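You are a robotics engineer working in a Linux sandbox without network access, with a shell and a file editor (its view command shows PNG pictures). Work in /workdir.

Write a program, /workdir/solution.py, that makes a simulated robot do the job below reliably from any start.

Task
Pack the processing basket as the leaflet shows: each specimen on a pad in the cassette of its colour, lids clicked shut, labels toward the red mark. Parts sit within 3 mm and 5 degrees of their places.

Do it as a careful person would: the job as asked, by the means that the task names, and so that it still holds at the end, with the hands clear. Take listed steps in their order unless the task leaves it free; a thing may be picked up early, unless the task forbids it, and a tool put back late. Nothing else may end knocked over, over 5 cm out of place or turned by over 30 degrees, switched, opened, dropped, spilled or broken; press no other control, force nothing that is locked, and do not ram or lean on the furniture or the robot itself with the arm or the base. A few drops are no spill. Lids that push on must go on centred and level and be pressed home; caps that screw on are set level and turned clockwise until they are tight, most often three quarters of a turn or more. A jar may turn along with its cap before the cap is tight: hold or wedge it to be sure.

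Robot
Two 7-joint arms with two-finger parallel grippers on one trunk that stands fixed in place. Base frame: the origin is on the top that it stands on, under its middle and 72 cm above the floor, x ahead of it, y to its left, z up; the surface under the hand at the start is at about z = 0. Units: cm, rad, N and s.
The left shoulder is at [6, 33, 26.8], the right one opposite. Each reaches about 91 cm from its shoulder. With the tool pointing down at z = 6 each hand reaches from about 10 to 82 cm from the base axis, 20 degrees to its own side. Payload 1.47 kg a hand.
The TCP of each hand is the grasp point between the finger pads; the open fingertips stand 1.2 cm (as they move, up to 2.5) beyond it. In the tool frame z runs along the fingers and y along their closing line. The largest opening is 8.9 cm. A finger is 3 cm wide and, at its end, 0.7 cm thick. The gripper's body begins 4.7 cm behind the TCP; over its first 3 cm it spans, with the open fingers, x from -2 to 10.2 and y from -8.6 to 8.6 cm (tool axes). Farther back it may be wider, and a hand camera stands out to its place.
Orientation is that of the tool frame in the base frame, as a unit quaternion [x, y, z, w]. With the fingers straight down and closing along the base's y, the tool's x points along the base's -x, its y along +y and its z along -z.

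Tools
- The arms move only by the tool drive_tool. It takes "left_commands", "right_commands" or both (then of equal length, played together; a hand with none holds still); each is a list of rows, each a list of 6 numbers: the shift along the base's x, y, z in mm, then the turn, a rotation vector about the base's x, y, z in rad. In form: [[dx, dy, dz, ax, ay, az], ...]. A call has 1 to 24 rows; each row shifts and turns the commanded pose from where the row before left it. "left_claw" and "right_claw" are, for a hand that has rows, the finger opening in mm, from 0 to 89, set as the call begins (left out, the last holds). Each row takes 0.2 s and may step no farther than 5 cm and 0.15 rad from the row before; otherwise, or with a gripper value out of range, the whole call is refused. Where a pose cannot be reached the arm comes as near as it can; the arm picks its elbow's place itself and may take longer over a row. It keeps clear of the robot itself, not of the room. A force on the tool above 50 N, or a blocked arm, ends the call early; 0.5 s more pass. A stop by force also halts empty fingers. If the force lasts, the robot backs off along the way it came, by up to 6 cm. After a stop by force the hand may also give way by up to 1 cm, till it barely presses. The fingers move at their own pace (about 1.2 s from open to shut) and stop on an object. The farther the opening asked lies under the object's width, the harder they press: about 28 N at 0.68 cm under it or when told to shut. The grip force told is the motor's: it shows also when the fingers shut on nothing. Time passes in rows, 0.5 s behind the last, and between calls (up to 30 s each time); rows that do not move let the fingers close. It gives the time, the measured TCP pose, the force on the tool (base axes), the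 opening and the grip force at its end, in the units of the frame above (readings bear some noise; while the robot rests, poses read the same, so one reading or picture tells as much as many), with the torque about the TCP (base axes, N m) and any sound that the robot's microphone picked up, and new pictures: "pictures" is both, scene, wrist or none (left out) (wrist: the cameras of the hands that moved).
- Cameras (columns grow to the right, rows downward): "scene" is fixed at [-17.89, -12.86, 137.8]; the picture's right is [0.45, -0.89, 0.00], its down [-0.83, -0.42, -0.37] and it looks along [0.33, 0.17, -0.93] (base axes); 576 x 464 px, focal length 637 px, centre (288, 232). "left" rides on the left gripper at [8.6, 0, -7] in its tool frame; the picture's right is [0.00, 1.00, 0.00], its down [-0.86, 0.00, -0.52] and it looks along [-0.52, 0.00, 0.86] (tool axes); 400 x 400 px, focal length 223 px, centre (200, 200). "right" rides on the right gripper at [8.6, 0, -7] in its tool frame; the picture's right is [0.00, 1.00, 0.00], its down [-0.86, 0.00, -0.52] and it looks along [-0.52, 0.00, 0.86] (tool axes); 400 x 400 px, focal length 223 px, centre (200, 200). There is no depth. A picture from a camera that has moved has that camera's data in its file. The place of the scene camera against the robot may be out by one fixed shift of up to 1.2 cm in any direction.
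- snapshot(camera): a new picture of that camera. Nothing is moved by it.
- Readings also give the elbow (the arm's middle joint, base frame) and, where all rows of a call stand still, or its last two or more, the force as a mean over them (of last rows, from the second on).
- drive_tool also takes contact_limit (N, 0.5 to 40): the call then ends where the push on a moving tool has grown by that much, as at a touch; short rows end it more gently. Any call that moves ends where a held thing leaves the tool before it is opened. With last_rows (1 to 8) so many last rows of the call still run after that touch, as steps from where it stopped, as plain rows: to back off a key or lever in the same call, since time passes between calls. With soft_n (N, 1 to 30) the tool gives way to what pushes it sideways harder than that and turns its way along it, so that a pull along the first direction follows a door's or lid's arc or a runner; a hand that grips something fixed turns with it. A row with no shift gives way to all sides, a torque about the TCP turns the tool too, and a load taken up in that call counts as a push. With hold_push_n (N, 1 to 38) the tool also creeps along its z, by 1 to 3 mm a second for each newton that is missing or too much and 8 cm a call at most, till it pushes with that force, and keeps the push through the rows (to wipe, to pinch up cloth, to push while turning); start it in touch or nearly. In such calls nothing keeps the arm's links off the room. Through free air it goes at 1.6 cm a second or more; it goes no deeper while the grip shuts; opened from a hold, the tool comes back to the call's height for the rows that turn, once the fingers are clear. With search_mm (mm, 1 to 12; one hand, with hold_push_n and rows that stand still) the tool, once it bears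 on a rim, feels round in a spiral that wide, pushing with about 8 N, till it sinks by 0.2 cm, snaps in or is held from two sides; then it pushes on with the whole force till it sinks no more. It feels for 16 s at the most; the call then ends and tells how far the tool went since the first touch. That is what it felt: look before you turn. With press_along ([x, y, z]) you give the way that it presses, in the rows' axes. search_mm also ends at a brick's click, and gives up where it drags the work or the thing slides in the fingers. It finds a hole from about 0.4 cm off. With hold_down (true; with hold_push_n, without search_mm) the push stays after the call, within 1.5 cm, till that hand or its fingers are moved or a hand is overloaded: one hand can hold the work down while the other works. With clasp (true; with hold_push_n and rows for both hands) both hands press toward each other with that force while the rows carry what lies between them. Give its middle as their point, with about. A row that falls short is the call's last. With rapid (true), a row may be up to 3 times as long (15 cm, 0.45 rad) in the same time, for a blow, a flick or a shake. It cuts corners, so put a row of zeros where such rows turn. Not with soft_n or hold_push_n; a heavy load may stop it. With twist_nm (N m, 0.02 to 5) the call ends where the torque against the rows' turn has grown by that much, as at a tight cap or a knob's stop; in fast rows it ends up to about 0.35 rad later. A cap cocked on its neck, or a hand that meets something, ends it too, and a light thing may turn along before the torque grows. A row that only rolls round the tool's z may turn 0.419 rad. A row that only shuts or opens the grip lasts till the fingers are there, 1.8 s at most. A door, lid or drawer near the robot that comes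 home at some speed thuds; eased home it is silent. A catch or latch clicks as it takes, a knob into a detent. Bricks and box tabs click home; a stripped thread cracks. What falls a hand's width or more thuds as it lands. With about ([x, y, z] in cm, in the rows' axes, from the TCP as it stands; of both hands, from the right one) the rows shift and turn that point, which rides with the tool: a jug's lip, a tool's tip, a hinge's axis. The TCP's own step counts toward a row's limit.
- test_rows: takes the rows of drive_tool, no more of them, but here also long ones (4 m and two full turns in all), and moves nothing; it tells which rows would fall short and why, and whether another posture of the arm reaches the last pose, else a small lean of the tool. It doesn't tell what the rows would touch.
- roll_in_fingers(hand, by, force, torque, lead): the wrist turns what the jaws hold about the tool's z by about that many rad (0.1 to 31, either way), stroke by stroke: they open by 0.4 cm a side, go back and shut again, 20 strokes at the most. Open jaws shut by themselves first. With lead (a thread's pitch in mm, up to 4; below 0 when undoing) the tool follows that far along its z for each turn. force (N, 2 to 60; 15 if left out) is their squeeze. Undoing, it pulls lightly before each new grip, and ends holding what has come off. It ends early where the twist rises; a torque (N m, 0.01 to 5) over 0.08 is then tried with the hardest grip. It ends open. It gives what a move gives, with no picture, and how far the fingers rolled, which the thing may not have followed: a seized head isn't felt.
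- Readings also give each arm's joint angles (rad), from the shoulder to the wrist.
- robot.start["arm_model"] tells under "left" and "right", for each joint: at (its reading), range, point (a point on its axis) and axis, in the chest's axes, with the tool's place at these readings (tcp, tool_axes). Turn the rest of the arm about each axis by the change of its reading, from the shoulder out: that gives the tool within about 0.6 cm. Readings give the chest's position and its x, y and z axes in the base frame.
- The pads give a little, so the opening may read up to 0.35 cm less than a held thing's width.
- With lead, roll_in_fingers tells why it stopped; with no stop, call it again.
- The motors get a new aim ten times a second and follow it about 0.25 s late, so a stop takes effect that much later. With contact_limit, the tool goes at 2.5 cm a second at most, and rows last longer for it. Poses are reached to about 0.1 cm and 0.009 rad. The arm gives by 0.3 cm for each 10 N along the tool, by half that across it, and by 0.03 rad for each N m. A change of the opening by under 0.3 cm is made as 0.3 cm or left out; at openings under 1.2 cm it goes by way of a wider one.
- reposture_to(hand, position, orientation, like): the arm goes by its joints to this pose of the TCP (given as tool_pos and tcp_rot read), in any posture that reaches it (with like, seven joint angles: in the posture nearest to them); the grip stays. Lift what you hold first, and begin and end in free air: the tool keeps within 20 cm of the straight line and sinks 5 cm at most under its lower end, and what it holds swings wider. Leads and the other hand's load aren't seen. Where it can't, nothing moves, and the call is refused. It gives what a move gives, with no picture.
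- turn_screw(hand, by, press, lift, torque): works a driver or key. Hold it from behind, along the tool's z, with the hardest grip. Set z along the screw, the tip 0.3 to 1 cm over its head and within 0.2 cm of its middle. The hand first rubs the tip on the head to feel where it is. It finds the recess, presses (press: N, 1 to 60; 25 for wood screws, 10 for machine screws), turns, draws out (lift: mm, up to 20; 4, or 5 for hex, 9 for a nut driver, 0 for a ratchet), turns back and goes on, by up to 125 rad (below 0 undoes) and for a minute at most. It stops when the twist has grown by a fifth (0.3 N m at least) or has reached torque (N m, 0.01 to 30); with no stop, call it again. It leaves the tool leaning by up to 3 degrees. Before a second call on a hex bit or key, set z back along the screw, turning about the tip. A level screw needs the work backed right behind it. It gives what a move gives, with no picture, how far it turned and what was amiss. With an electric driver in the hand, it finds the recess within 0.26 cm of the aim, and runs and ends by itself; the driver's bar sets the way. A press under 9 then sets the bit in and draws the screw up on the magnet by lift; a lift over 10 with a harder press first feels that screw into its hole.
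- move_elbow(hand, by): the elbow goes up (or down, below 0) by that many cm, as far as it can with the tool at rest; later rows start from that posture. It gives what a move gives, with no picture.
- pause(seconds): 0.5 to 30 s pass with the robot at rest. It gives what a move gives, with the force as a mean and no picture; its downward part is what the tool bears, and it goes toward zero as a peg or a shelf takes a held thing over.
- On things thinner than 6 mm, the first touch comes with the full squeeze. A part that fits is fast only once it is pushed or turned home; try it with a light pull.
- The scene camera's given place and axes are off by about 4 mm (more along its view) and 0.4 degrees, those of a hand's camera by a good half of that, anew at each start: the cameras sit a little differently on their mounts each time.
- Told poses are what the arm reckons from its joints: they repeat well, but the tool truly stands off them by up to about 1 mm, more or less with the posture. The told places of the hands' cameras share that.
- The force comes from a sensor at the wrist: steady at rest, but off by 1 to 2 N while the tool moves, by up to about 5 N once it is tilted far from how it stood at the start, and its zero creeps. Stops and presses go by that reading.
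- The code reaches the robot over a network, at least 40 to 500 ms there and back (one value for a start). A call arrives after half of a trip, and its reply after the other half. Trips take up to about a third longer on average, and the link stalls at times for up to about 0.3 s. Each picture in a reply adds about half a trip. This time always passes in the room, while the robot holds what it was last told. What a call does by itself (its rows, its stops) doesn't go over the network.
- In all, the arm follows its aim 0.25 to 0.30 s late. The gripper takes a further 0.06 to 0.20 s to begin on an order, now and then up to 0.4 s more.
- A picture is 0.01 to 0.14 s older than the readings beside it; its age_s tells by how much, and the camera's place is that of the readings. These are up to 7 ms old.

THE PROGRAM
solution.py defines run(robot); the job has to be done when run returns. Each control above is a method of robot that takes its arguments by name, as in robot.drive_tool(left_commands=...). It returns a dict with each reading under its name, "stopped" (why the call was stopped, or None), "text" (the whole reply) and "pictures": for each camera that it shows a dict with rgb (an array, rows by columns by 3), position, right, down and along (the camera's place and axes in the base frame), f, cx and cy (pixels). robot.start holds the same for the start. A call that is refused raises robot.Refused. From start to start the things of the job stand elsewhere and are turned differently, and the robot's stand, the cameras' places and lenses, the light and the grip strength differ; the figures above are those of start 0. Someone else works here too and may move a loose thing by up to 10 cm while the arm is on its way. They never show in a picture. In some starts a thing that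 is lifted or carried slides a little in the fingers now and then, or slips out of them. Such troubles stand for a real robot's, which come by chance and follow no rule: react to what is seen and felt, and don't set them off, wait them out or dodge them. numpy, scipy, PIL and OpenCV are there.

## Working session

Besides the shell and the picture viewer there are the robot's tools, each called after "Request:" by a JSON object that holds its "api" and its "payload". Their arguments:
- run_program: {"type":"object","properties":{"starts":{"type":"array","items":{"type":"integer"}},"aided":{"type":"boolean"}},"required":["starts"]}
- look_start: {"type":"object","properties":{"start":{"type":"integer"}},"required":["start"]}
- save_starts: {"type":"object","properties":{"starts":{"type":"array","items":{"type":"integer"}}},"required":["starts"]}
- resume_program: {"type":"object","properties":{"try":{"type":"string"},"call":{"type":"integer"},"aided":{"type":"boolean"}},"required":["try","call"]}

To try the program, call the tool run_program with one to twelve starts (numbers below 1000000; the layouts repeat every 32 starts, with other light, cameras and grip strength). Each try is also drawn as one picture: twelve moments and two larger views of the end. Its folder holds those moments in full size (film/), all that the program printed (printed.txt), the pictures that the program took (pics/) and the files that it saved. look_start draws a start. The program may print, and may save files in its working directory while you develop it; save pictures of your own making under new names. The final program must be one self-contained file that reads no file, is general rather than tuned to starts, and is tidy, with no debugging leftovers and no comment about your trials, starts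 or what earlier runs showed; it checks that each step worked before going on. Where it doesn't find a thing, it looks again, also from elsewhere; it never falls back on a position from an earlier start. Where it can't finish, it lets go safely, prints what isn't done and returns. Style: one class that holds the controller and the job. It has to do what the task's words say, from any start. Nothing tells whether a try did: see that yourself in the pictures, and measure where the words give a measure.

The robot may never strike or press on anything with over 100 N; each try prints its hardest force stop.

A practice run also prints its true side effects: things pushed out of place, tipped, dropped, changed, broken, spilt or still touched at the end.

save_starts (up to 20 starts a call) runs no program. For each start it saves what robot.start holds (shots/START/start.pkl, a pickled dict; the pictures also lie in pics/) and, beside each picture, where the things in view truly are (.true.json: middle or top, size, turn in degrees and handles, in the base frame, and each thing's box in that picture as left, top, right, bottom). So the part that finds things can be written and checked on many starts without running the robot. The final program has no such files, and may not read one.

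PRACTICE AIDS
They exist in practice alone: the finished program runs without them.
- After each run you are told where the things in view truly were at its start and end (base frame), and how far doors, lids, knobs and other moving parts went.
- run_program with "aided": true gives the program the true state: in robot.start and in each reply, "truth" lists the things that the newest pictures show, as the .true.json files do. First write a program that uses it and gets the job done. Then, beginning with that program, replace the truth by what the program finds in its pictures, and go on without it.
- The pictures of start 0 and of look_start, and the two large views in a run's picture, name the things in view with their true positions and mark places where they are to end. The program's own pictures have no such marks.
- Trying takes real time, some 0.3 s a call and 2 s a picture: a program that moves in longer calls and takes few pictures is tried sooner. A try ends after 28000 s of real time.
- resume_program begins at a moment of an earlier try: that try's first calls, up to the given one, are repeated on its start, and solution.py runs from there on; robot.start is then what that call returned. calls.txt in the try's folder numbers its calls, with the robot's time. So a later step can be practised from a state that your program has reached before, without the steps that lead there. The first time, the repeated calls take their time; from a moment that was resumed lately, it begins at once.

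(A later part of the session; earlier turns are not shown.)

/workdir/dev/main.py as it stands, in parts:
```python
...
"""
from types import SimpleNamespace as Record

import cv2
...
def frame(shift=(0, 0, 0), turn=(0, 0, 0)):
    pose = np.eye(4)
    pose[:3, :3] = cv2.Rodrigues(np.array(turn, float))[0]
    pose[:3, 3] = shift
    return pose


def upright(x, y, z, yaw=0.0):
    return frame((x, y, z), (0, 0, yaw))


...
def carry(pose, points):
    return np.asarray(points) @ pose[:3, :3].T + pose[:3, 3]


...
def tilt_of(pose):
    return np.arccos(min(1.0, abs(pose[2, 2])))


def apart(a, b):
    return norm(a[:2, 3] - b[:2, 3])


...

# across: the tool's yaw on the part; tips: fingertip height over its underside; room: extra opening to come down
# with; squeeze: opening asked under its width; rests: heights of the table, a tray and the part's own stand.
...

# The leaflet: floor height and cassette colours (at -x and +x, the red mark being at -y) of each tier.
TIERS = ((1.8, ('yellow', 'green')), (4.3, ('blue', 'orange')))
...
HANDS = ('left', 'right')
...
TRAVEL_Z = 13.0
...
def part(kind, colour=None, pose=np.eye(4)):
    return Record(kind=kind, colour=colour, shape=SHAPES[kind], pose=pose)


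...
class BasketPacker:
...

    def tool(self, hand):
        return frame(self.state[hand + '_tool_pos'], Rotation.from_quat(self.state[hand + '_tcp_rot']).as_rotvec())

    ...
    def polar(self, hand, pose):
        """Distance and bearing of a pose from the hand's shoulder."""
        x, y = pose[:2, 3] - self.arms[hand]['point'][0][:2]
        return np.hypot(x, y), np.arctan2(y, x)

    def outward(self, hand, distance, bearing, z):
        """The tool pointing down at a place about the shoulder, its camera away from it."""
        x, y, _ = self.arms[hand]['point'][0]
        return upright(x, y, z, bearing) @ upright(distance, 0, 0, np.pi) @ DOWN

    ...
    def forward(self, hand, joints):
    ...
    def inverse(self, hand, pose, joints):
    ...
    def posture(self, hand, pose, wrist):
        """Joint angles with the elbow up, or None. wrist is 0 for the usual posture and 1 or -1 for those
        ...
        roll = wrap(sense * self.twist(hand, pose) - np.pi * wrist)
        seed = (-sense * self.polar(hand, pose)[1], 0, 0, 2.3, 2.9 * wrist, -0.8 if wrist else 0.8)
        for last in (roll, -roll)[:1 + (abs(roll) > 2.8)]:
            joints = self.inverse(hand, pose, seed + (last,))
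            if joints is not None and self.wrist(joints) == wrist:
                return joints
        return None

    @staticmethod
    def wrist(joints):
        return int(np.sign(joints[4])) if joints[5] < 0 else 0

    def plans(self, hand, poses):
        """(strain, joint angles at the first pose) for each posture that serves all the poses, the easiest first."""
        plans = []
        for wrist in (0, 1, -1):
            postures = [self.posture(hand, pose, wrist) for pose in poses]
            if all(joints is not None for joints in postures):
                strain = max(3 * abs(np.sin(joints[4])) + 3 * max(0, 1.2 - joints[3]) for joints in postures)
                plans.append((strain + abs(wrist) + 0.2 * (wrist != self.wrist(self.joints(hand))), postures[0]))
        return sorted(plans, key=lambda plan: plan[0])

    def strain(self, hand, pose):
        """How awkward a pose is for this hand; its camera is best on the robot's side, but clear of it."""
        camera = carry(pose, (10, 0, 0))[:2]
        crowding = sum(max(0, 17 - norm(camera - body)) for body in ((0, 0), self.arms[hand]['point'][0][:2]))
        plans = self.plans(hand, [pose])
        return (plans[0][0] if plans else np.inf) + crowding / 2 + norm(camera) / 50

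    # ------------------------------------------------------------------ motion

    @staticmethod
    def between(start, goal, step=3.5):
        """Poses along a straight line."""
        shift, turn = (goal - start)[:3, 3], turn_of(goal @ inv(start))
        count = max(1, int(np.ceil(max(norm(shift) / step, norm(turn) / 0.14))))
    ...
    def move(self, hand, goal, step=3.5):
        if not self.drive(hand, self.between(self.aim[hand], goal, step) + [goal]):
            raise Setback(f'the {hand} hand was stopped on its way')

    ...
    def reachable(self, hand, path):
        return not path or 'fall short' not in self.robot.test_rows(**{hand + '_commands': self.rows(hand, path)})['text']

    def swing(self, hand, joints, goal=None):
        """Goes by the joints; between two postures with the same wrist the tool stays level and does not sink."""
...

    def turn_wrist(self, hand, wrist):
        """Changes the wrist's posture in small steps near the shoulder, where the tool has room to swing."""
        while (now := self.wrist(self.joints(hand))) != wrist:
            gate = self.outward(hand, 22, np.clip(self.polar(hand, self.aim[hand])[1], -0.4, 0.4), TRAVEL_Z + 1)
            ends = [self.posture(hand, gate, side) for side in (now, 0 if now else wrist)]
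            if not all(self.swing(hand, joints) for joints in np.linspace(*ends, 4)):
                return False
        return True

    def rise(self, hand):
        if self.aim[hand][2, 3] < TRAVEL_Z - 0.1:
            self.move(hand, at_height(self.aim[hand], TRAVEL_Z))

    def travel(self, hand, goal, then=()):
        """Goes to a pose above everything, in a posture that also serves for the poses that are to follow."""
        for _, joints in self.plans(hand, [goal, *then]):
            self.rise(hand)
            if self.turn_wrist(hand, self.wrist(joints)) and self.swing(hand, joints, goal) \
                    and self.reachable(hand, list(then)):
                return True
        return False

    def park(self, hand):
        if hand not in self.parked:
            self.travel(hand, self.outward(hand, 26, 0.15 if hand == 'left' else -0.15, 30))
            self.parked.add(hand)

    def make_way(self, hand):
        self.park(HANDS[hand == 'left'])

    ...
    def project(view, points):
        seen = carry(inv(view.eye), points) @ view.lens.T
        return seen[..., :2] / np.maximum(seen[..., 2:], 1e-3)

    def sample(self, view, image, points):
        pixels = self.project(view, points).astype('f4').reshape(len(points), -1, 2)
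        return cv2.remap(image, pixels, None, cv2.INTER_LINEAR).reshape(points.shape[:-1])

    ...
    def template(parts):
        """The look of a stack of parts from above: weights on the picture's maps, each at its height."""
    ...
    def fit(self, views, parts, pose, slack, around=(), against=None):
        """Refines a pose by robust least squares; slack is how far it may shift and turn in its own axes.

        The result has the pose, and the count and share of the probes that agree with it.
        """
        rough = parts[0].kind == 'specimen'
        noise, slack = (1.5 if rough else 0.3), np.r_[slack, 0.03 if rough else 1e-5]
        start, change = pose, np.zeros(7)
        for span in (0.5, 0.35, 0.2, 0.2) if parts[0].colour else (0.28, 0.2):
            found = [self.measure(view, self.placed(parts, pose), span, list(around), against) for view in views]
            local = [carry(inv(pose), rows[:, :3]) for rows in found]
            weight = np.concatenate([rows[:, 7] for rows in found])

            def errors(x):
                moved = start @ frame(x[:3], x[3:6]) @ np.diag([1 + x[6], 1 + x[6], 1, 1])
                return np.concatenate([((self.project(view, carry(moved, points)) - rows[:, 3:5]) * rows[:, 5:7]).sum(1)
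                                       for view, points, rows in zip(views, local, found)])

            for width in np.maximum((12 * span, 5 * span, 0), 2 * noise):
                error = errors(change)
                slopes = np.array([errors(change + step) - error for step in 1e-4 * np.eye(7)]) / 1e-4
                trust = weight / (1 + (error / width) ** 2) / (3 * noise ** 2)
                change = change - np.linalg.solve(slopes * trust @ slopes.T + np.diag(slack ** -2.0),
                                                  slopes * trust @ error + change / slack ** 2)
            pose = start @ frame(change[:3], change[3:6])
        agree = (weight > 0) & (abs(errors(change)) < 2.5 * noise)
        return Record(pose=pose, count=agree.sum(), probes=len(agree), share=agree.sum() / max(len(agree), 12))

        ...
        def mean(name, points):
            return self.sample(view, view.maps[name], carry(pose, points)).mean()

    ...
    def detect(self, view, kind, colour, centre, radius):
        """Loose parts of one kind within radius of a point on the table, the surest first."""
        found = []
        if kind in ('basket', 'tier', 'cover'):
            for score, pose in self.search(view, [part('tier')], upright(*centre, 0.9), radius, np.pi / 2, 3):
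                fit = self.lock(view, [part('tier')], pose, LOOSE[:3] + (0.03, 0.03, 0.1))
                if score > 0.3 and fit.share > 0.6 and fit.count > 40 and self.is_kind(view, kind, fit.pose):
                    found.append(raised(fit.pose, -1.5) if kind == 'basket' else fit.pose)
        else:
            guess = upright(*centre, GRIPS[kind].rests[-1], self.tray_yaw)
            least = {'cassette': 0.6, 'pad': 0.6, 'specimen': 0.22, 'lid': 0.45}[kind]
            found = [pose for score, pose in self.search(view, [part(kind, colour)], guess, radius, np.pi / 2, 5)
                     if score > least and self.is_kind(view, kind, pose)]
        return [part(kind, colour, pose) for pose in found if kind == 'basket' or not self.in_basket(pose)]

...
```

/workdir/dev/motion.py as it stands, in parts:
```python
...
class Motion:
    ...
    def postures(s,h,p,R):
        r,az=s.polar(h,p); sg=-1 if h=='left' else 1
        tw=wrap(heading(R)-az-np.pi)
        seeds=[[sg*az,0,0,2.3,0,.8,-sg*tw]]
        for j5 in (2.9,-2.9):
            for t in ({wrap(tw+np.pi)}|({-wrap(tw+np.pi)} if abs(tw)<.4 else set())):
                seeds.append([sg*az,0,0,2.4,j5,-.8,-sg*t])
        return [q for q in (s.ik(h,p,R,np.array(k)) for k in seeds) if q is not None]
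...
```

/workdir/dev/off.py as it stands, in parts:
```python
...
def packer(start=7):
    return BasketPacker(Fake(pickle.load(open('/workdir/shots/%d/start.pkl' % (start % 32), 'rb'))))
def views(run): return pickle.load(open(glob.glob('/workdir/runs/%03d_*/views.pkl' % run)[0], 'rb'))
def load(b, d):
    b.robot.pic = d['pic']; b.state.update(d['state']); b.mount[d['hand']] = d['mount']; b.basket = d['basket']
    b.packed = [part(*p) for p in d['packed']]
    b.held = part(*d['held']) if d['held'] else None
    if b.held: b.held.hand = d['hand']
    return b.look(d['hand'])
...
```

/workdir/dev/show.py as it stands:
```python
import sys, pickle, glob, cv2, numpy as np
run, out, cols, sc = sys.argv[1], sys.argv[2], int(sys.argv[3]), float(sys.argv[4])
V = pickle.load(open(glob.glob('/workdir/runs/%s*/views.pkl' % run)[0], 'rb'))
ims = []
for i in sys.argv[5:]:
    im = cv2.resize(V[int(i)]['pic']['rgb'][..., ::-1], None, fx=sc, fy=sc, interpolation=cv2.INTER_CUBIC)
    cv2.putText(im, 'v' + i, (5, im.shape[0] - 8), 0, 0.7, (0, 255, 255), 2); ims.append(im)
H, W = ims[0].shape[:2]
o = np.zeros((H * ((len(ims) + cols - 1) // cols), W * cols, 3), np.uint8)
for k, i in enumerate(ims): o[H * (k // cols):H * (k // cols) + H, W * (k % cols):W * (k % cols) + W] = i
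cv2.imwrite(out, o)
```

Request:
{"api": "run_program", "payload": {"starts": [22]}}

```text
start 22: the program ran to its end; ended at 99 s after 128 calls; force stops 0; side effects: none; picture: runs/014_start22/film.png
truly, at the start (base frame, cm): processing basket middle [18.9, -8.9, 3.9], turned -129.0 degrees; upper tier middle [46.1, 11.2, 1.7], turned -97.0 degrees; large cassette middle [37.6, 26.9, 1.3], turned -97.0 degrees; biopsy pad middle [19.2, -27.0, 1.3], turned -101.0 degrees; inked specimen middle [23.9, -44.1, 1.3], turned -101.0 degrees; large cassette middle [25.0, 8.8, 1.3], turned -97.0 degrees; biopsy pad middle [17.7, -34.8, 1.3], turned -101.0 degrees; inked specimen middle [26.9, -28.4, 1.3], turned -101.0 degrees; large cassette middle [27.3, 27.6, 1.3], turned -97.0 degrees; biopsy pad middle [16.2, -42.7, 1.3], turned -101.0 degrees; inked specimen middle [22.4, -52.0, 1.3], turned -101.0 degrees; large cassette middle [26.1, 18.2, 1.3], turned -97.0 degrees; biopsy pad middle [14.7, -50.5, 1.3], turned -101.0 degrees; inked specimen middle [25.4, -36.3, 1.3], turned -101.0 degrees; basket cover middle [35.9, 12.4, 1.8], turned -97.0 degrees; cassette lid middle [35.0, -30.0, 1.4], turned -101.0 degrees
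truly, at the end (base frame, cm): processing basket middle [18.9, -8.9, 3.9], turned -129.0 degrees; upper tier middle [46.1, 11.2, 1.7], turned -97.0 degrees; large cassette middle [37.6, 26.9, 1.3], turned -97.0 degrees; biopsy pad middle [19.2, -27.0, 1.3], turned -101.0 degrees; inked specimen middle [23.9, -44.1, 1.3], turned -101.0 degrees; large cassette middle [25.0, 8.8, 1.3], turned -97.0 degrees; biopsy pad middle [17.7, -34.8, 1.3], turned -101.0 degrees; inked specimen middle [26.9, -28.4, 1.3], turned -101.0 degrees; large cassette middle [27.3, 27.6, 1.3], turned -97.0 degrees; biopsy pad middle [16.2, -42.7, 1.3], turned -101.0 degrees; inked specimen middle [22.4, -52.0, 1.3], turned -101.0 degrees; large cassette middle [26.1, 18.2, 1.3], turned -97.0 degrees; biopsy pad middle [14.7, -50.5, 1.3], turned -101.0 degrees; inked specimen middle [25.4, -36.3, 1.3], turned -101.0 degrees; basket cover middle [35.9, 12.4, 1.8], turned -97.0 degrees; cassette lid middle [35.0, -30.0, 1.4], turned -101.0 degrees
flip 1 -0.4 True [ 0.14 -0.23 -0.46  2.53  3.   -0.82 -2.96]
back True [-0.4  -0.87 -0.    2.98 -0.    1.03  0.01]
flip 1 0.0 True [ 0.51 -0.23 -0.43  2.53  3.01 -0.82 -2.96]
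back of tool [ 20.18 -33.    13.42]
 r 13 ['0:ok', '4:ok', '8:ok', '12:ok', '16:ok', '20:ok']
right hand would fall short: row 1, 2 (row 1: the arm would meet the robot's body; short by 1.1 cm and 0.0 rad; no clear posture reaches the last pose from here; it does with the tool turned by [-0.192, 0.192, 0.0] rad about the base axes)
 r 12 ['0:NO', '4:NO', '8:ok', '12:ok', '16:ok', '20:ok']
 r 11 ['0:NO', '4:NO', '8:NO', '12:NO', '16:ok', '20:ok']
right hand would fall short: row 1, 2 (row 1: the arm would meet the robot's body; short by 3.0 cm and 0.0 rad; no clear posture reaches the last pose from here; it does with the tool turned by [-0.367, 0.367, 0.0] rad about the base axes)
 r 10 ['0:NO', '4:NO', '8:NO', '12:NO', '16:NO', '20:NO']
 r 9 ['0:NO', '4:NO', '8:NO', '12:NO', '16:NO', '20:NO']
 r 8 ['0:NO', '4:NO', '8:NO', '12:NO', '16:NO', '20:NO']
back True [-0.   -0.86  0.    2.98  0.    1.02 -0.01]
flip 1 0.4 True [ 0.91 -0.22 -0.43  2.53  3.01 -0.82 -2.96]
back True [ 0.39 -0.86  0.01  2.98  0.01  1.03 -0.  ]
flip -1 -0.4 True [-0.91 -0.22  0.43  2.53 -3.01 -0.82  2.96]
back True [-0.39 -0.87 -0.01  2.98 -0.01  1.02  0.01]
flip -1 0.0 True [-0.51 -0.22  0.44  2.53 -3.01 -0.82  2.97]
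back of tool [ 20.18 -33.    13.42]
 r 13 ['0:NO', '4:ok', '8:ok', '12:NO', '16:ok', '20:ok']
right hand would fall short: row 1, 2 (row 1: the arm would meet the robot's body; short by 2.3 cm and 0.0 rad; no clear posture reaches the last pose from here; it does with the tool turned by [0.0, 0.262, 0.0] rad about the base axes)
 r 12 ['0:NO', '4:NO', '8:ok', '12:NO', '16:ok', '20:NO']
 r 11 ['0:NO', '4:NO', '8:NO', '12:NO', '16:NO', '20:NO']
right hand would fall short: row 1, 2 (row 1: the arm would meet the robot's body; short by 4.0 cm and 0.0 rad; no clear posture reaches the last pose from here; it does with the tool turned by [-0.367, 0.367, 0.0] rad about the base axes)
 r 10 ['0:NO', '4:NO', '8:NO', '12:NO', '16:NO', '20:NO']
 r 9 ['0:NO', '4:NO', '8:NO', '12:NO', '16:NO', '20:NO']
 r 8 ['0:NO', '4:NO', '8:NO', '12:NO', '16:NO', '20:NO']
back True [ 0.   -0.87  0.    2.98 -0.    1.02  0.  ]
flip -1 0.4 True [-0.08 -0.22  0.41  2.53 -3.02 -0.82  2.98]
back True [ 0.39 -0.87  0.    2.98  0.01  1.03 -0.01]
```

```bash
cd /workdir; grep -n "left the tool" -B8 -A42 runs/012_start4/printed.txt | cut -c1-250
```

```text
25-  v16 basket True [19.07 -2.98 -0.00 y71.9 t0.0] err [-0.03  0.03 -0.05] yaw 0.9 tilt 0 (130/130)
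26-  v16 seat [0.03 -0.04 0.09 y0.4 t0.2] err [-0.06  0.04  0.04] yaw 0.3 tilt 0 (60/60)
27-== cassette green #55 t=90.1 real=170
28-  v17 detect cassette green 30 ['[24.48 19.43 0.40 y84.0 t0.0]']
29-  v18 inspect [23.90 19.59 0.52 y-91.1 t0.3] err [ 0.01 -0.    0.07] yaw 0.9 tilt 0 (50/50)
30-  v19 inspect [23.95 19.63 0.50 y-91.5 t2.3] err [0.09 0.04 0.05] yaw 0.5 tilt 0 (29/60)
31-  v20 both [23.91 19.62 0.56 y-91.6 t0.7] err [0.02 0.02 0.11] yaw 0.4 tilt 0 (100/100)
32-  #71 drive right t 113.5 [23.93, 19.6, 3.34] F [-0.1, 0.0, 0.1] w 5.19 16.7 q [ 1.2  0.6  0.1  1.9 -0.1  0.7 -1.8]   
33:  #74 repos right t 120.2 [18.39, 9.33, 14.1] F [-0.1, -0.4, 0.2] w 4.48 0.0 q [ 1.3  0.   0.   2.3 -0.   0.8  0.3]  stopped (right hand): the held thing left the tool 
34-SETBACK #74 the cassette left the fingers
35-  v21 detect cassette green 13 ['[21.39 9.89 0.40 y18.0 t0.0]']
36-  v21 inspect [21.63 10.11 1.66 y-158.7 t16.4] err [-0.09 -0.08 -0.33] yaw 9.3 tilt 34 (47/60)
37-  v22 detect cassette green 13 ['[21.63 10.11 0.40 y18.0 t0.0]']
38-  v22 inspect [21.62 9.25 0.91 y-159.8 t26.3] err [ 0.28 -0.88 -1.13] yaw 8.2 tilt 34 (39/50)
39-  v23 both [21.24 10.13 2.24 y-159.9 t34.4] err [0.01 0.03 0.14] yaw 8.1 tilt 34 (92/92)
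40-  v24 detect cassette green 13 ['[21.28 9.93 0.40 y12.0 t0.0]']
41-  v24 inspect False False (20/50)
42-  v25 detect cassette green 30 ['[20.77 10.71 0.40 y-72.0 t0.0]']
43-  v26 detect cassette green 13 []
44-  v26 inspect False False (0/50)
45-  v27 detect cassette green 30 ['[20.95 10.54 0.40 y-60.0 t0.0]']
46-  v28 detect cassette green 13 []
47-  v28 inspect False False (9/50)
48-  v29 detect cassette green 30 ['[21.13 8.92 0.40 y-84.0 t0.0]']
49-  v30 detect cassette green 13 []
50-  v30 inspect False False (4/50)
51-  v31 detect cassette green 30 ['[21.21 10.30 0.40 y12.0 t0.0]']
52-  v32 detect cassette green 13 ['[21.59 10.54 0.40 y6.0 t0.0]']
53-  v32 inspect False False (8/50)
54-  v33 detect cassette green 30 []
55-  v34 detect cassette green 30 []
56-  v35 detect cassette green 30 []
57-  v36 detect cassette green 30 []
58-  v37 detect cassette green 30 ['[21.46 10.00 0.40 y12.0 t0.0]']
59-  v38 detect cassette green 13 ['[21.40 10.59 0.40 y6.0 t0.0]']
60-  v38 inspect False False (6/50)
61-  v39 detect cassette green 30 ['[21.44 10.98 0.40 y6.0 t0.0]']
62-  v40 detect cassette green 13 ['[21.68 10.60 0.40 y6.0 t0.0]']
63-  v40 inspect False False (10/50)
64-SETBACK #135 no cassette was found
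65-  v41 detect cassette green 30 ['[20.71 10.80 0.40 y-78.0 t0.0]', '[21.36 6.16 0.40 y-84.0 t0.0]']
66-  v42 detect cassette green 13 []
67-  v42 inspect False False (0/50)
68-  v43 detect cassette green 13 []
69-  v43 inspect False False (13/50)
70-  v44 detect cassette green 30 ['[21.77 7.58 0.40 y-66.0 t0.0]']
71-  v45 detect cassette green 13 []
72-  v45 inspect False False (7/50)
73-  v46 detect cassette green 30 ['[20.91 8.97 0.40 y-84.0 t0.0]']
74-  v47 detect cassette green 13 []
75-  v47 inspect False False (4/50)
```

```bash
cd /workdir; python3 dev/show.py 012_start4 /tmp/a.png 3 1.1 21 22 23 24 26 28
```

```text
(no output)
```

View /tmp/a.png

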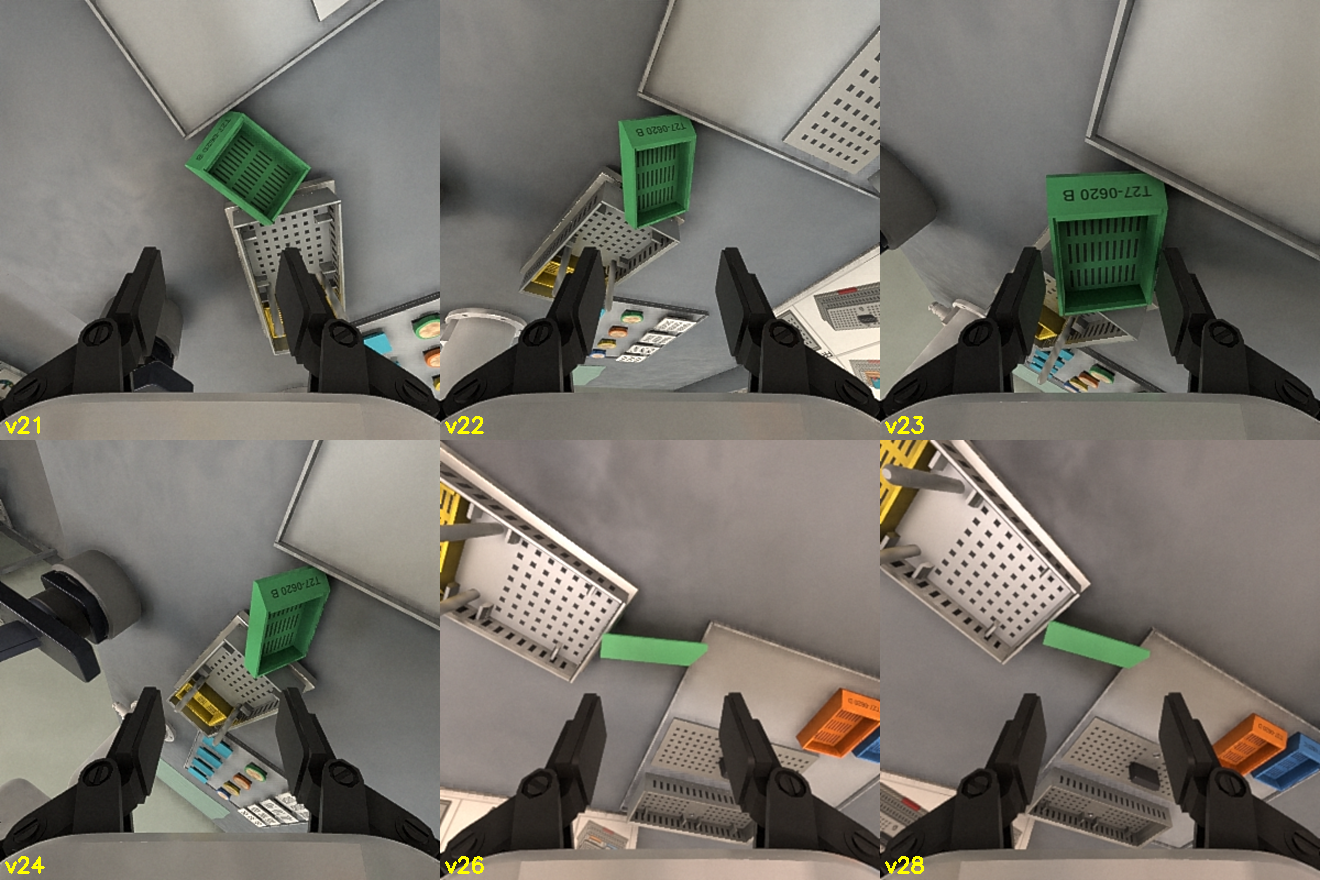

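```bash
cd /workdir; python3 - <<'EOF'
import pickle
V = pickle.load(open('runs/012_start4/views.pkl','rb'))
for i in range(20, 30):
    v = V[i]
    print(i, v['call'], v['hand'], v['state'][v['hand']+'_tool_pos'], [(t['centre'], t['yaw'], t['tilt']) for t in v['truth'] if 'cassette' in t['name'] and abs(t['centre'][1]-10)<5 and t['centre'][0]<30])
EOF
sed -n 70,100p runs/012_start4/calls.txt | tr '\n' ';'
```

```text
20 68 right [23.91, 19.64, 5.19] []
21 78 right [18.41, 9.34, 12.98] [([21.6, 10.4, 2.8], -168.0, 34)]
22 81 right [21.21, 10.81, 12.97] [([21.6, 10.4, 2.8], -168.0, 34)]
23 83 right [22.52, 10.23, 5.45] [([21.6, 10.4, 2.8], -168.0, 34)]
24 91 right [22.59, 11.16, 12.96] [([21.8, 10.3, 2.6], -168.0, 60)]
25 94 left [39.03, 37.02, 28.02] [([21.8, 10.3, 2.6], -168.0, 60)]
26 97 left [20.71, 10.68, 12.93] [([21.8, 10.3, 2.6], -168.0, 60)]
27 99 left [27.99, 37.01, 28.05] [([21.8, 10.3, 2.6], -168.0, 60)]
28 102 left [20.92, 10.57, 13.01] [([21.8, 10.3, 2.6], -168.0, 60)]
29 104 left [39.03, 4.96, 28.01] [([21.8, 10.3, 2.6], -168.0, 60)]
70 111.7 s drive_tool;71 113.5 s drive_tool;72 115.2 s drive_tool;73 116.8 s drive_tool;74 120.2 s reposture_to;75 121.3 s reposture_to;76 121.6 s test_rows;77 123.0 s drive_tool;78 123.3 s snapshot;79 125.4 s reposture_to;80 125.8 s test_rows;81 126.0 s snapshot;82 128.1 s drive_tool;83 128.3 s snapshot;84 129.9 s drive_tool;85 132.3 s drive_tool;86 133.8 s drive_tool;87 135.1 s drive_tool;88 136.8 s drive_tool;89 137.9 s reposture_to;90 138.2 s test_rows;91 138.4 s snapshot;92 141.2 s reposture_to;93 142.6 s reposture_to;94 142.8 s snapshot;95 145.9 s reposture_to;96 146.2 s test_rows;97 146.4 s snapshot;98 149.5 s reposture_to;99 149.8 s snapshot;100 152.6 s reposture_to;
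```

```bash
cd /workdir; cp dev/main.py dev/main_v2.py; python3 - <<'EOF'
import re
s = open('dev/main.py').read()
def sub(old, new, count=1):
    global s
    assert s.count(old) >= 1, old
    assert count != 1 or s.count(old) == 1, ('many', old)
    s = s.replace(old, new)
def method(name, new):
    """replace a method (with decorators) by new text"""
    global s
    m = re.search(r'(    @staticmethod\n)?    def %s\(.*?(?=\n(    @staticmethod\n    def |    def |    # -----|\ndef ))' % name, s, re.S)
    assert m, name
    s = s[:m.start()] + new.strip('\n') + ('\n' if new.strip() else '') + s[m.end() + (0 if new.strip() else 1):]

sub("from types import SimpleNamespace as Record\n", "from itertools import product\nfrom types import SimpleNamespace as Record\n")
old = s[s.index("# across: the tool's yaw"):s.index("# The leaflet")]
sub(old, '''# across: the tool's yaw on the part; width and length of what the fingers hold; tips: fingertip height over the
# underside; room: extra opening to come down with; squeeze: opening asked under the width; rests: heights of the
# table, a tray and the part's own stand; entry: height over its place where it is still clear of the basket;
# play: height under which it has gone in; press: height of the face to press it home by.
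GRIPS = {
    'cassette': Record(across=np.pi / 2, width=5.2, length=7.5, tips=0.7, room=0.7, squeeze=0.7, rests=(0, 0.4),
                       entry=2.9, play=1.1, press=0.2),
    'pad': Record(across=np.pi / 2, width=4.4, length=5.4, tips=0.15, room=1.0, squeeze=0.5, rests=(0, 0.4, 1.1),
                  entry=1.3, play=0.3, press=None),
    'specimen': Record(across=np.pi / 2, width=3.8, length=3.8, tips=0.25, room=1.2, squeeze=0.35,
                       rests=(0, 0.4, 0.9), entry=1.3, play=0.3, press=None),
    'lid': Record(across=np.pi / 2, width=5.2, length=6.2, tips=0.3, room=1.0, squeeze=0.7, rests=(0, 0.4, 1.1),
                  entry=1.3, play=0.3, press=0.7),
    'tier': Record(across=0, width=8.3, length=18.8, tips=1.1, room=0.6, squeeze=0.7, rests=(0, 0.4),
                   entry=4.6, play=3.0, press=0.3),
    'cover': Record(across=0, width=1.3, length=4.0, tips=1.1, room=1.4, squeeze=0.7, rests=(0, 0.4),
                    entry=2.0, play=0.7, press=2.8),
}
PLATES = ('tier', 'cover')

''')

method('strain', '''
    def strain(self, hand, pose):
        """How awkward a pose is for this hand; its camera is best on the robot's side, but clear of it."""
        own, other = (self.arms[side]['point'][0][:2] for side in (hand, self.other(hand)))
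        body, camera = carry(pose, [(0, y, -8.5) for y in (-3, 0, 3)])[:, :2], carry(pose, (10, 0, -6))
        lowest = carry(pose, [(x, y, -4.7) for x, y in ((10, -3), (10, 3), (-3, -7), (-3, 7))])[:, 2].min()
        if norm(body - own, axis=1).min() < 12.9 or norm(body[1] - other) < 18 or lowest < 2.5 or pose[2, 2] > -0.6:
            return np.inf
        crowding = sum(max(0, 17 - norm(camera[:2] - post)) for post in ((0, 0), own))
        crowding += max(0, 28 - norm(body[1] - other)) + max(0, norm(body[1] - own) - 45) / 3
        plans = self.plans(hand, [pose])
        return (plans[0][0] if plans else np.inf) + crowding / 2 + norm(camera[:2]) / 50 + 6 * tilt_of(pose) ** 2
''')
sub('''                plans.append((strain + abs(wrist) + 0.2 * (wrist != self.wrist(self.joints(hand))), postures[0]))
''', '''                change = (wrist != self.wrist(self.joints(hand))) * (3 if self.held else 0.2)
                plans.append((strain + abs(wrist) + change, postures[0]))
''')
sub('''    def tool(self, hand):
''', '''    @staticmethod
    def other(hand):
        return HANDS[hand == 'left']

    def tool(self, hand):
''')
method('turn_wrist', '''
    def turn_wrist(self, hand, wrist):
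        """Changes the wrist's posture in small steps near the shoulder, where the tool has room to swing."""
        while (now := self.wrist(self.joints(hand))) != wrist:
            gate = self.outward(hand, 22, np.clip(self.polar(hand, self.aim[hand])[1], -0.4, 0.4), TRAVEL_Z + 3)
            ends = [self.posture(hand, gate, side) for side in (now, 0 if now else wrist)]
            if not all(self.swing(hand, joints) for joints in np.linspace(*ends, 4)):
                return False
        return True

    def stand_off(self, hand, joints):
        """From a posture close to the shoulder, goes to the like one farther out, where the hand can turn."""
        pose = self.forward(hand, joints)[0]
        distance, bearing = self.polar(hand, pose)
        if distance < 20:
            pose = frame((23 - distance) * np.array([np.cos(bearing), np.sin(bearing), 0])) @ pose
            if (joints := self.inverse(hand, pose, joints)) is not None:
                self.swing(hand, joints)
''')
method('rise', '''
    def above(self, pose, least=0):
        """The tool drawn back along its axis until it is clear of everything."""
        height = TRAVEL_Z + 5 * tilt_of(pose) + 2 * bool(self.held and self.held.kind in PLATES)
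        return pose @ upright(0, 0, -max(least, (height - pose[2, 3]) / np.cos(tilt_of(pose))))

    def rise(self, hand, least=0):
        goal = self.above(self.aim[hand], least)
        if goal[2, 3] > self.aim[hand][2, 3] + 0.2:
            self.move(hand, goal)
''')
method('travel', '''
    def travel(self, hand, goal, then=()):
        """Goes to a pose above everything, in a posture that also serves for the poses that are to follow."""
        for _, joints in self.plans(hand, [goal, *then]):
            self.rise(hand)
            if abs(joints - self.joints(hand))[4:].max() > 0.8:
                self.stand_off(hand, self.joints(hand))
                if not self.turn_wrist(hand, self.wrist(joints)):
                    continue
                self.stand_off(hand, joints)
            if self.swing(hand, joints, goal) and self.reachable(hand, list(then)):
                return True
        return False
''')
sub("self.outward(hand, 26, 0.15 if hand == 'left' else -0.15, 30))", "self.outward(hand, 26, 0.5 if hand == 'left' else -0.5, 30))")
sub("self.park(HANDS[hand == 'left'])", "self.park(self.other(hand))")

# search over several views
method('search', '''
    def search(self, views, parts, guess, radius, spread, count=1):
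        """The best (score, pose) matches within radius and spread (rad) of the guess, in its plane."""
        base, layers = parts[0].shape, self.template(parts)
        cell, gap = base.cell, 0.8 * base.size[:2].min()
        reach = int(radius / cell)
        ny, nx = np.array(layers[0][2].shape) // 2 + reach
        matches = []
        for turn in np.arange(-int(spread / base.step), int(spread / base.step) + 1) * base.step:
            pose, scores = guess @ upright(0, 0, 0, turn), 0
            for name, z, weights in layers:
                plane = pose @ [[cell, 0, -nx * cell], [0, cell, -ny * cell], [0, 0, z], [0, 0, 1]]
                flat = sum(cv2.warpPerspective(view.maps[name], view.lens @ (inv(view.eye) @ plane)[:3],
                                               (2 * nx + 1, 2 * ny + 1), flags=cv2.INTER_LINEAR | cv2.WARP_INVERSE_MAP)
                           for view in views)
                scores = scores + cv2.matchTemplate(flat, weights, cv2.TM_CCORR) / len(views)
            for _ in range(count):
                _, score, _, (u, v) = cv2.minMaxLoc(scores)
                matches.append((score, pose @ upright((u - reach) * cell, (v - reach) * cell, 0)))
                cv2.circle(scores, (u, v), int(gap / cell), -9, -1)
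        best = []
        for score, pose in sorted(matches, key=lambda match: -match[0]):
            if len(best) < count and all(apart(pose, other) > gap for _, other in best):
                best.append((score, pose))
        return best
''')
sub("self.search(view, ", "self.search([view], ", 0)
method('lock', '''
    def lock(self, views, parts, pose, slack, around=(), against=None):
        """A fit that has not slipped by a row of holes or slots: it moves on while a neighbouring one is better."""
        best = self.fit(views, parts, pose, slack, around, against)
        pitch = 0.4 if parts[0].kind in ('cassette', 'lid') else 0.95
        for _ in range(4 if parts[0].colour is None and best.share > 0.4 else 0):
            fits = [self.fit(views, parts, best.pose @ upright(x * pitch, y * pitch, 0), slack, around)
                    for x, y in ((1, 0), (-1, 0), (0, 1), (0, -1))]
            rival = max(fits, key=lambda fit: 3 * fit.count - 2 * fit.probes)
            if 3 * (rival.count - best.count) <= 2 * (rival.probes - best.probes):
                break
            best = rival
        return best
''')
sub("self.lock(view, ", "self.lock([view], ", 0)
sub("""        noise, slack = (1.5 if rough else 0.3), np.r_[slack, 0.03 if rough else 1e-5]
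""", """        noise, slack = (1.5 if rough else 0.3), np.r_[slack, 0.03 if rough else 1e-5]
        slack[3:] *= (0.2, 0.2, 1) + (1,) if rough else 1
""".replace("(0.2, 0.2, 1) + (1,)", "(0.2, 0.2, 0.01, 1)"))
open('dev/main.py', 'w').write(s)
EOF
grep -n "def is_kind" dev/main.py; grep -n "def track_basket" dev/main.py; grep -n "\-\- picking" dev/main.py
```

```text
589:    def is_kind(self, view, kind, pose):
661:    def track_basket(self, view, around=(), wide=True):
726:    # ------------------------------------------------------------------ pickinggrep: warning: stray \ before -
```

```bash
cd /workdir; cat > dev/t_spec.py <<'EOF'
from off import *
import glob
# specimen scores and centre colour in survey views (tool z ~28)
for f in sorted(glob.glob('/workdir/runs/012_*/views.pkl')):
    st = int(f.split('start')[1].split('/')[0]); b = packer(st); V = pickle.load(open(f, 'rb'))
    seen = set()
    for i, d in enumerate(V):
        p = d['state'][d['hand'] + '_tool_pos']
        if p[2] < 25 or d['hand'] != 'right' or not d['truth']: continue
        key = (round(p[0] / 3), round(p[1] / 3))
        if key in seen: continue
        seen.add(key)
        v = load(b, d); T = [t['centre'] for t in d['truth'] if 'inked' in t['name']]
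        out = []
        for col in ('yellow', 'green', 'blue', 'orange'):
            for sc, pose in b.search([v], [part('specimen', col)], upright(*carry(v.tool, (-2, 0, 0))[:2], 0.9), 30, 0, 3):
                if sc < 0.08: continue
                hit = any(norm(np.array(t[:2]) - pose[:2, 3]) < 1.5 for t in T)
                c = b.sample(v, v.rgb @ np.float32([1, 0, -1]) / v.maps['grey'], carry(pose, [(x, y, 0.7) for x in (-.7, 0, .7) for y in (-.7, 0, .7)])).mean()
                out.append('%s%s %.2f/%.2f' % ('*' if hit else '', col[0], sc, c))
        print(st, i, np.round(p[:2]), len(T), ' | '.join(out))
EOF
cd dev; python3 t_spec.py
```

```text
0 25 [ 39. -27.] 4 *y 0.14/0.35 | *g 0.48/0.41 | g 0.30/-0.30 | g 0.24/-0.22 | *b 0.14/0.39 | *o 0.41/0.41 | o 0.14/0.07 | o 0.11/0.02
0 37 [ 28. -27.] 4 *g 0.58/0.40 | g 0.30/-0.31 | g 0.28/-0.33 | *b 0.30/0.41 | b 0.09/0.06 | *o 0.29/0.34 | o 0.10/0.01
10 24 [ 39. -27.] 4 *y 0.57/0.42 | y 0.28/1.21 | y 0.27/0.89 | *g 0.36/0.38 | g 0.24/0.06 | g 0.18/0.06 | *b 0.44/0.40 | b 0.12/-0.00 | b 0.11/-0.01 | *o 0.10/0.35
13 22 [ 39. -27.] 4 *y 0.43/0.41 | y 0.11/0.06 | y 0.11/0.06 | *g 0.43/0.38 | g 0.30/-0.24 | g 0.20/-0.24 | *b 0.26/0.43 | *o 0.21/0.38 | o 0.09/0.06
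13 95 [ 28. -27.] 4 g 0.30/-0.25 | g 0.19/0.00 | g 0.19/-0.20
22 4 [ 39. -27.] 4 *y 0.52/0.42 | y 0.15/0.08 | *g 0.34/0.39 | g 0.10/0.03 | *b 0.48/0.40 | b 0.13/-0.03 | *o 0.52/0.43 | o 0.14/0.03 | o 0.12/0.05
4 33 [ 39. -27.] 4 *y 0.55/0.42 | y 0.29/0.92 | y 0.26/1.37 | *g 0.28/0.37 | g 0.10/0.04 | *b 0.43/0.38 | b 0.12/-0.02 | *o 0.30/0.40 | o 0.12/0.04 | o 0.09/0.04
4 34 [ 28. -27.] 4 *y 0.62/0.38 | y 0.30/0.90 | y 0.29/1.23 | *g 0.17/0.30 | *b 0.51/0.41 | b 0.12/-0.01 | b 0.10/-0.01 | *o 0.17/0.37
4 36 [ 33. -45.] 4 *y 0.46/0.38 | y 0.13/0.02 | y 0.09/0.02 | *g 0.54/0.40 | g 0.30/-0.28 | g 0.26/-0.24 | *b 0.36/0.41 | *o 0.46/0.38 | o 0.13/0.03
4 39 [ 20. -15.] 3 *y 0.78/0.40 | y 0.30/1.00 | y 0.29/0.83 | *g 0.33/0.28 | g 0.30/-0.24 | g 0.29/-0.26 | *o 0.64/0.39 | o 0.12/0.01 | o 0.09/0.00
7 26 [ 39. -27.] 4 *y 0.26/0.36 | y 0.11/0.06 | *g 0.50/0.41 | g 0.30/-0.28 | g 0.27/-0.24 | *b 0.38/0.44 | b 0.12/0.03 | *o 0.28/0.36 | o 0.10/0.05
7 59 [ 28. -27.] 4 g 0.37/-0.31 | g 0.28/-0.16 | *b 0.42/0.45 | b 0.09/0.07
7 67 [ 33. -45.] 4 g 0.29/-0.31 | g 0.28/-0.17 | g 0.26/-0.23 | *b 0.28/0.37 | b 0.10/0.00 | *o 0.55/0.41 | o 0.15/0.15 | o 0.12/0.03
7 73 [ 20. -15.] 4 y 0.31/0.19 | *y 0.18/0.04 | g 0.34/-0.37 | g 0.30/-0.05 | g 0.20/-0.42 | *b 0.58/0.42 | b 0.13/0.00 | b 0.09/-0.01
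```

```bash
cd /workdir/dev; cat > t2.py <<'EOF'
from off import *
ims=[]
for run,i in (('012_start0',25),('012_start10',24),('012_start4',34),('012_start13',22)):
    V = pickle.load(open('/workdir/runs/%s/views.pkl'%run,'rb')); b = packer(int(run.split('start')[1])); d=V[i]; v=load(b,d)
    row=[]
    for t in [t for t in d['truth'] if 'inked' in t['name']]:
        u,w = b.project(v, np.array(t['centre'])); 
        c = cv2.getRectSubPix(v.rgb[...,::-1].astype('f4'), (40,40), (float(u),float(w)))
        row.append(cv2.resize(np.clip(c,0,255).astype('u1'), None, fx=5, fy=5, interpolation=cv2.INTER_CUBIC))
    ims.append(np.hstack(row[:4]))
a=np.vstack(ims)
V = pickle.load(open('/workdir/runs/012_start13/views.pkl','rb')); b=packer(13); col=[]
for i,d in enumerate(V):
    if d['held'] is None and d['state'][d['hand']+'_tool_pos'][2]<6.5:
        T=[t for t in d['truth'] if 'inked' in t['name'] and norm(np.array(t['centre'][:2])-d['state'][d['hand']+'_tool_pos'][:2])<1]
        if T:
            v=load(b,d); u,w=b.project(v,np.array(T[0]['centre']))
            c = cv2.getRectSubPix(v.rgb[...,::-1].astype('f4'), (100,100), (float(u),float(w)))
            col.append(cv2.resize(np.clip(c,0,255).astype('u1'), None, fx=2, fy=2, interpolation=cv2.INTER_CUBIC))
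cv2.imwrite('/tmp/a.png', np.hstack([a, np.vstack(col[:4])]))
EOF
python3 t2.py
```

```text
(no output)
```

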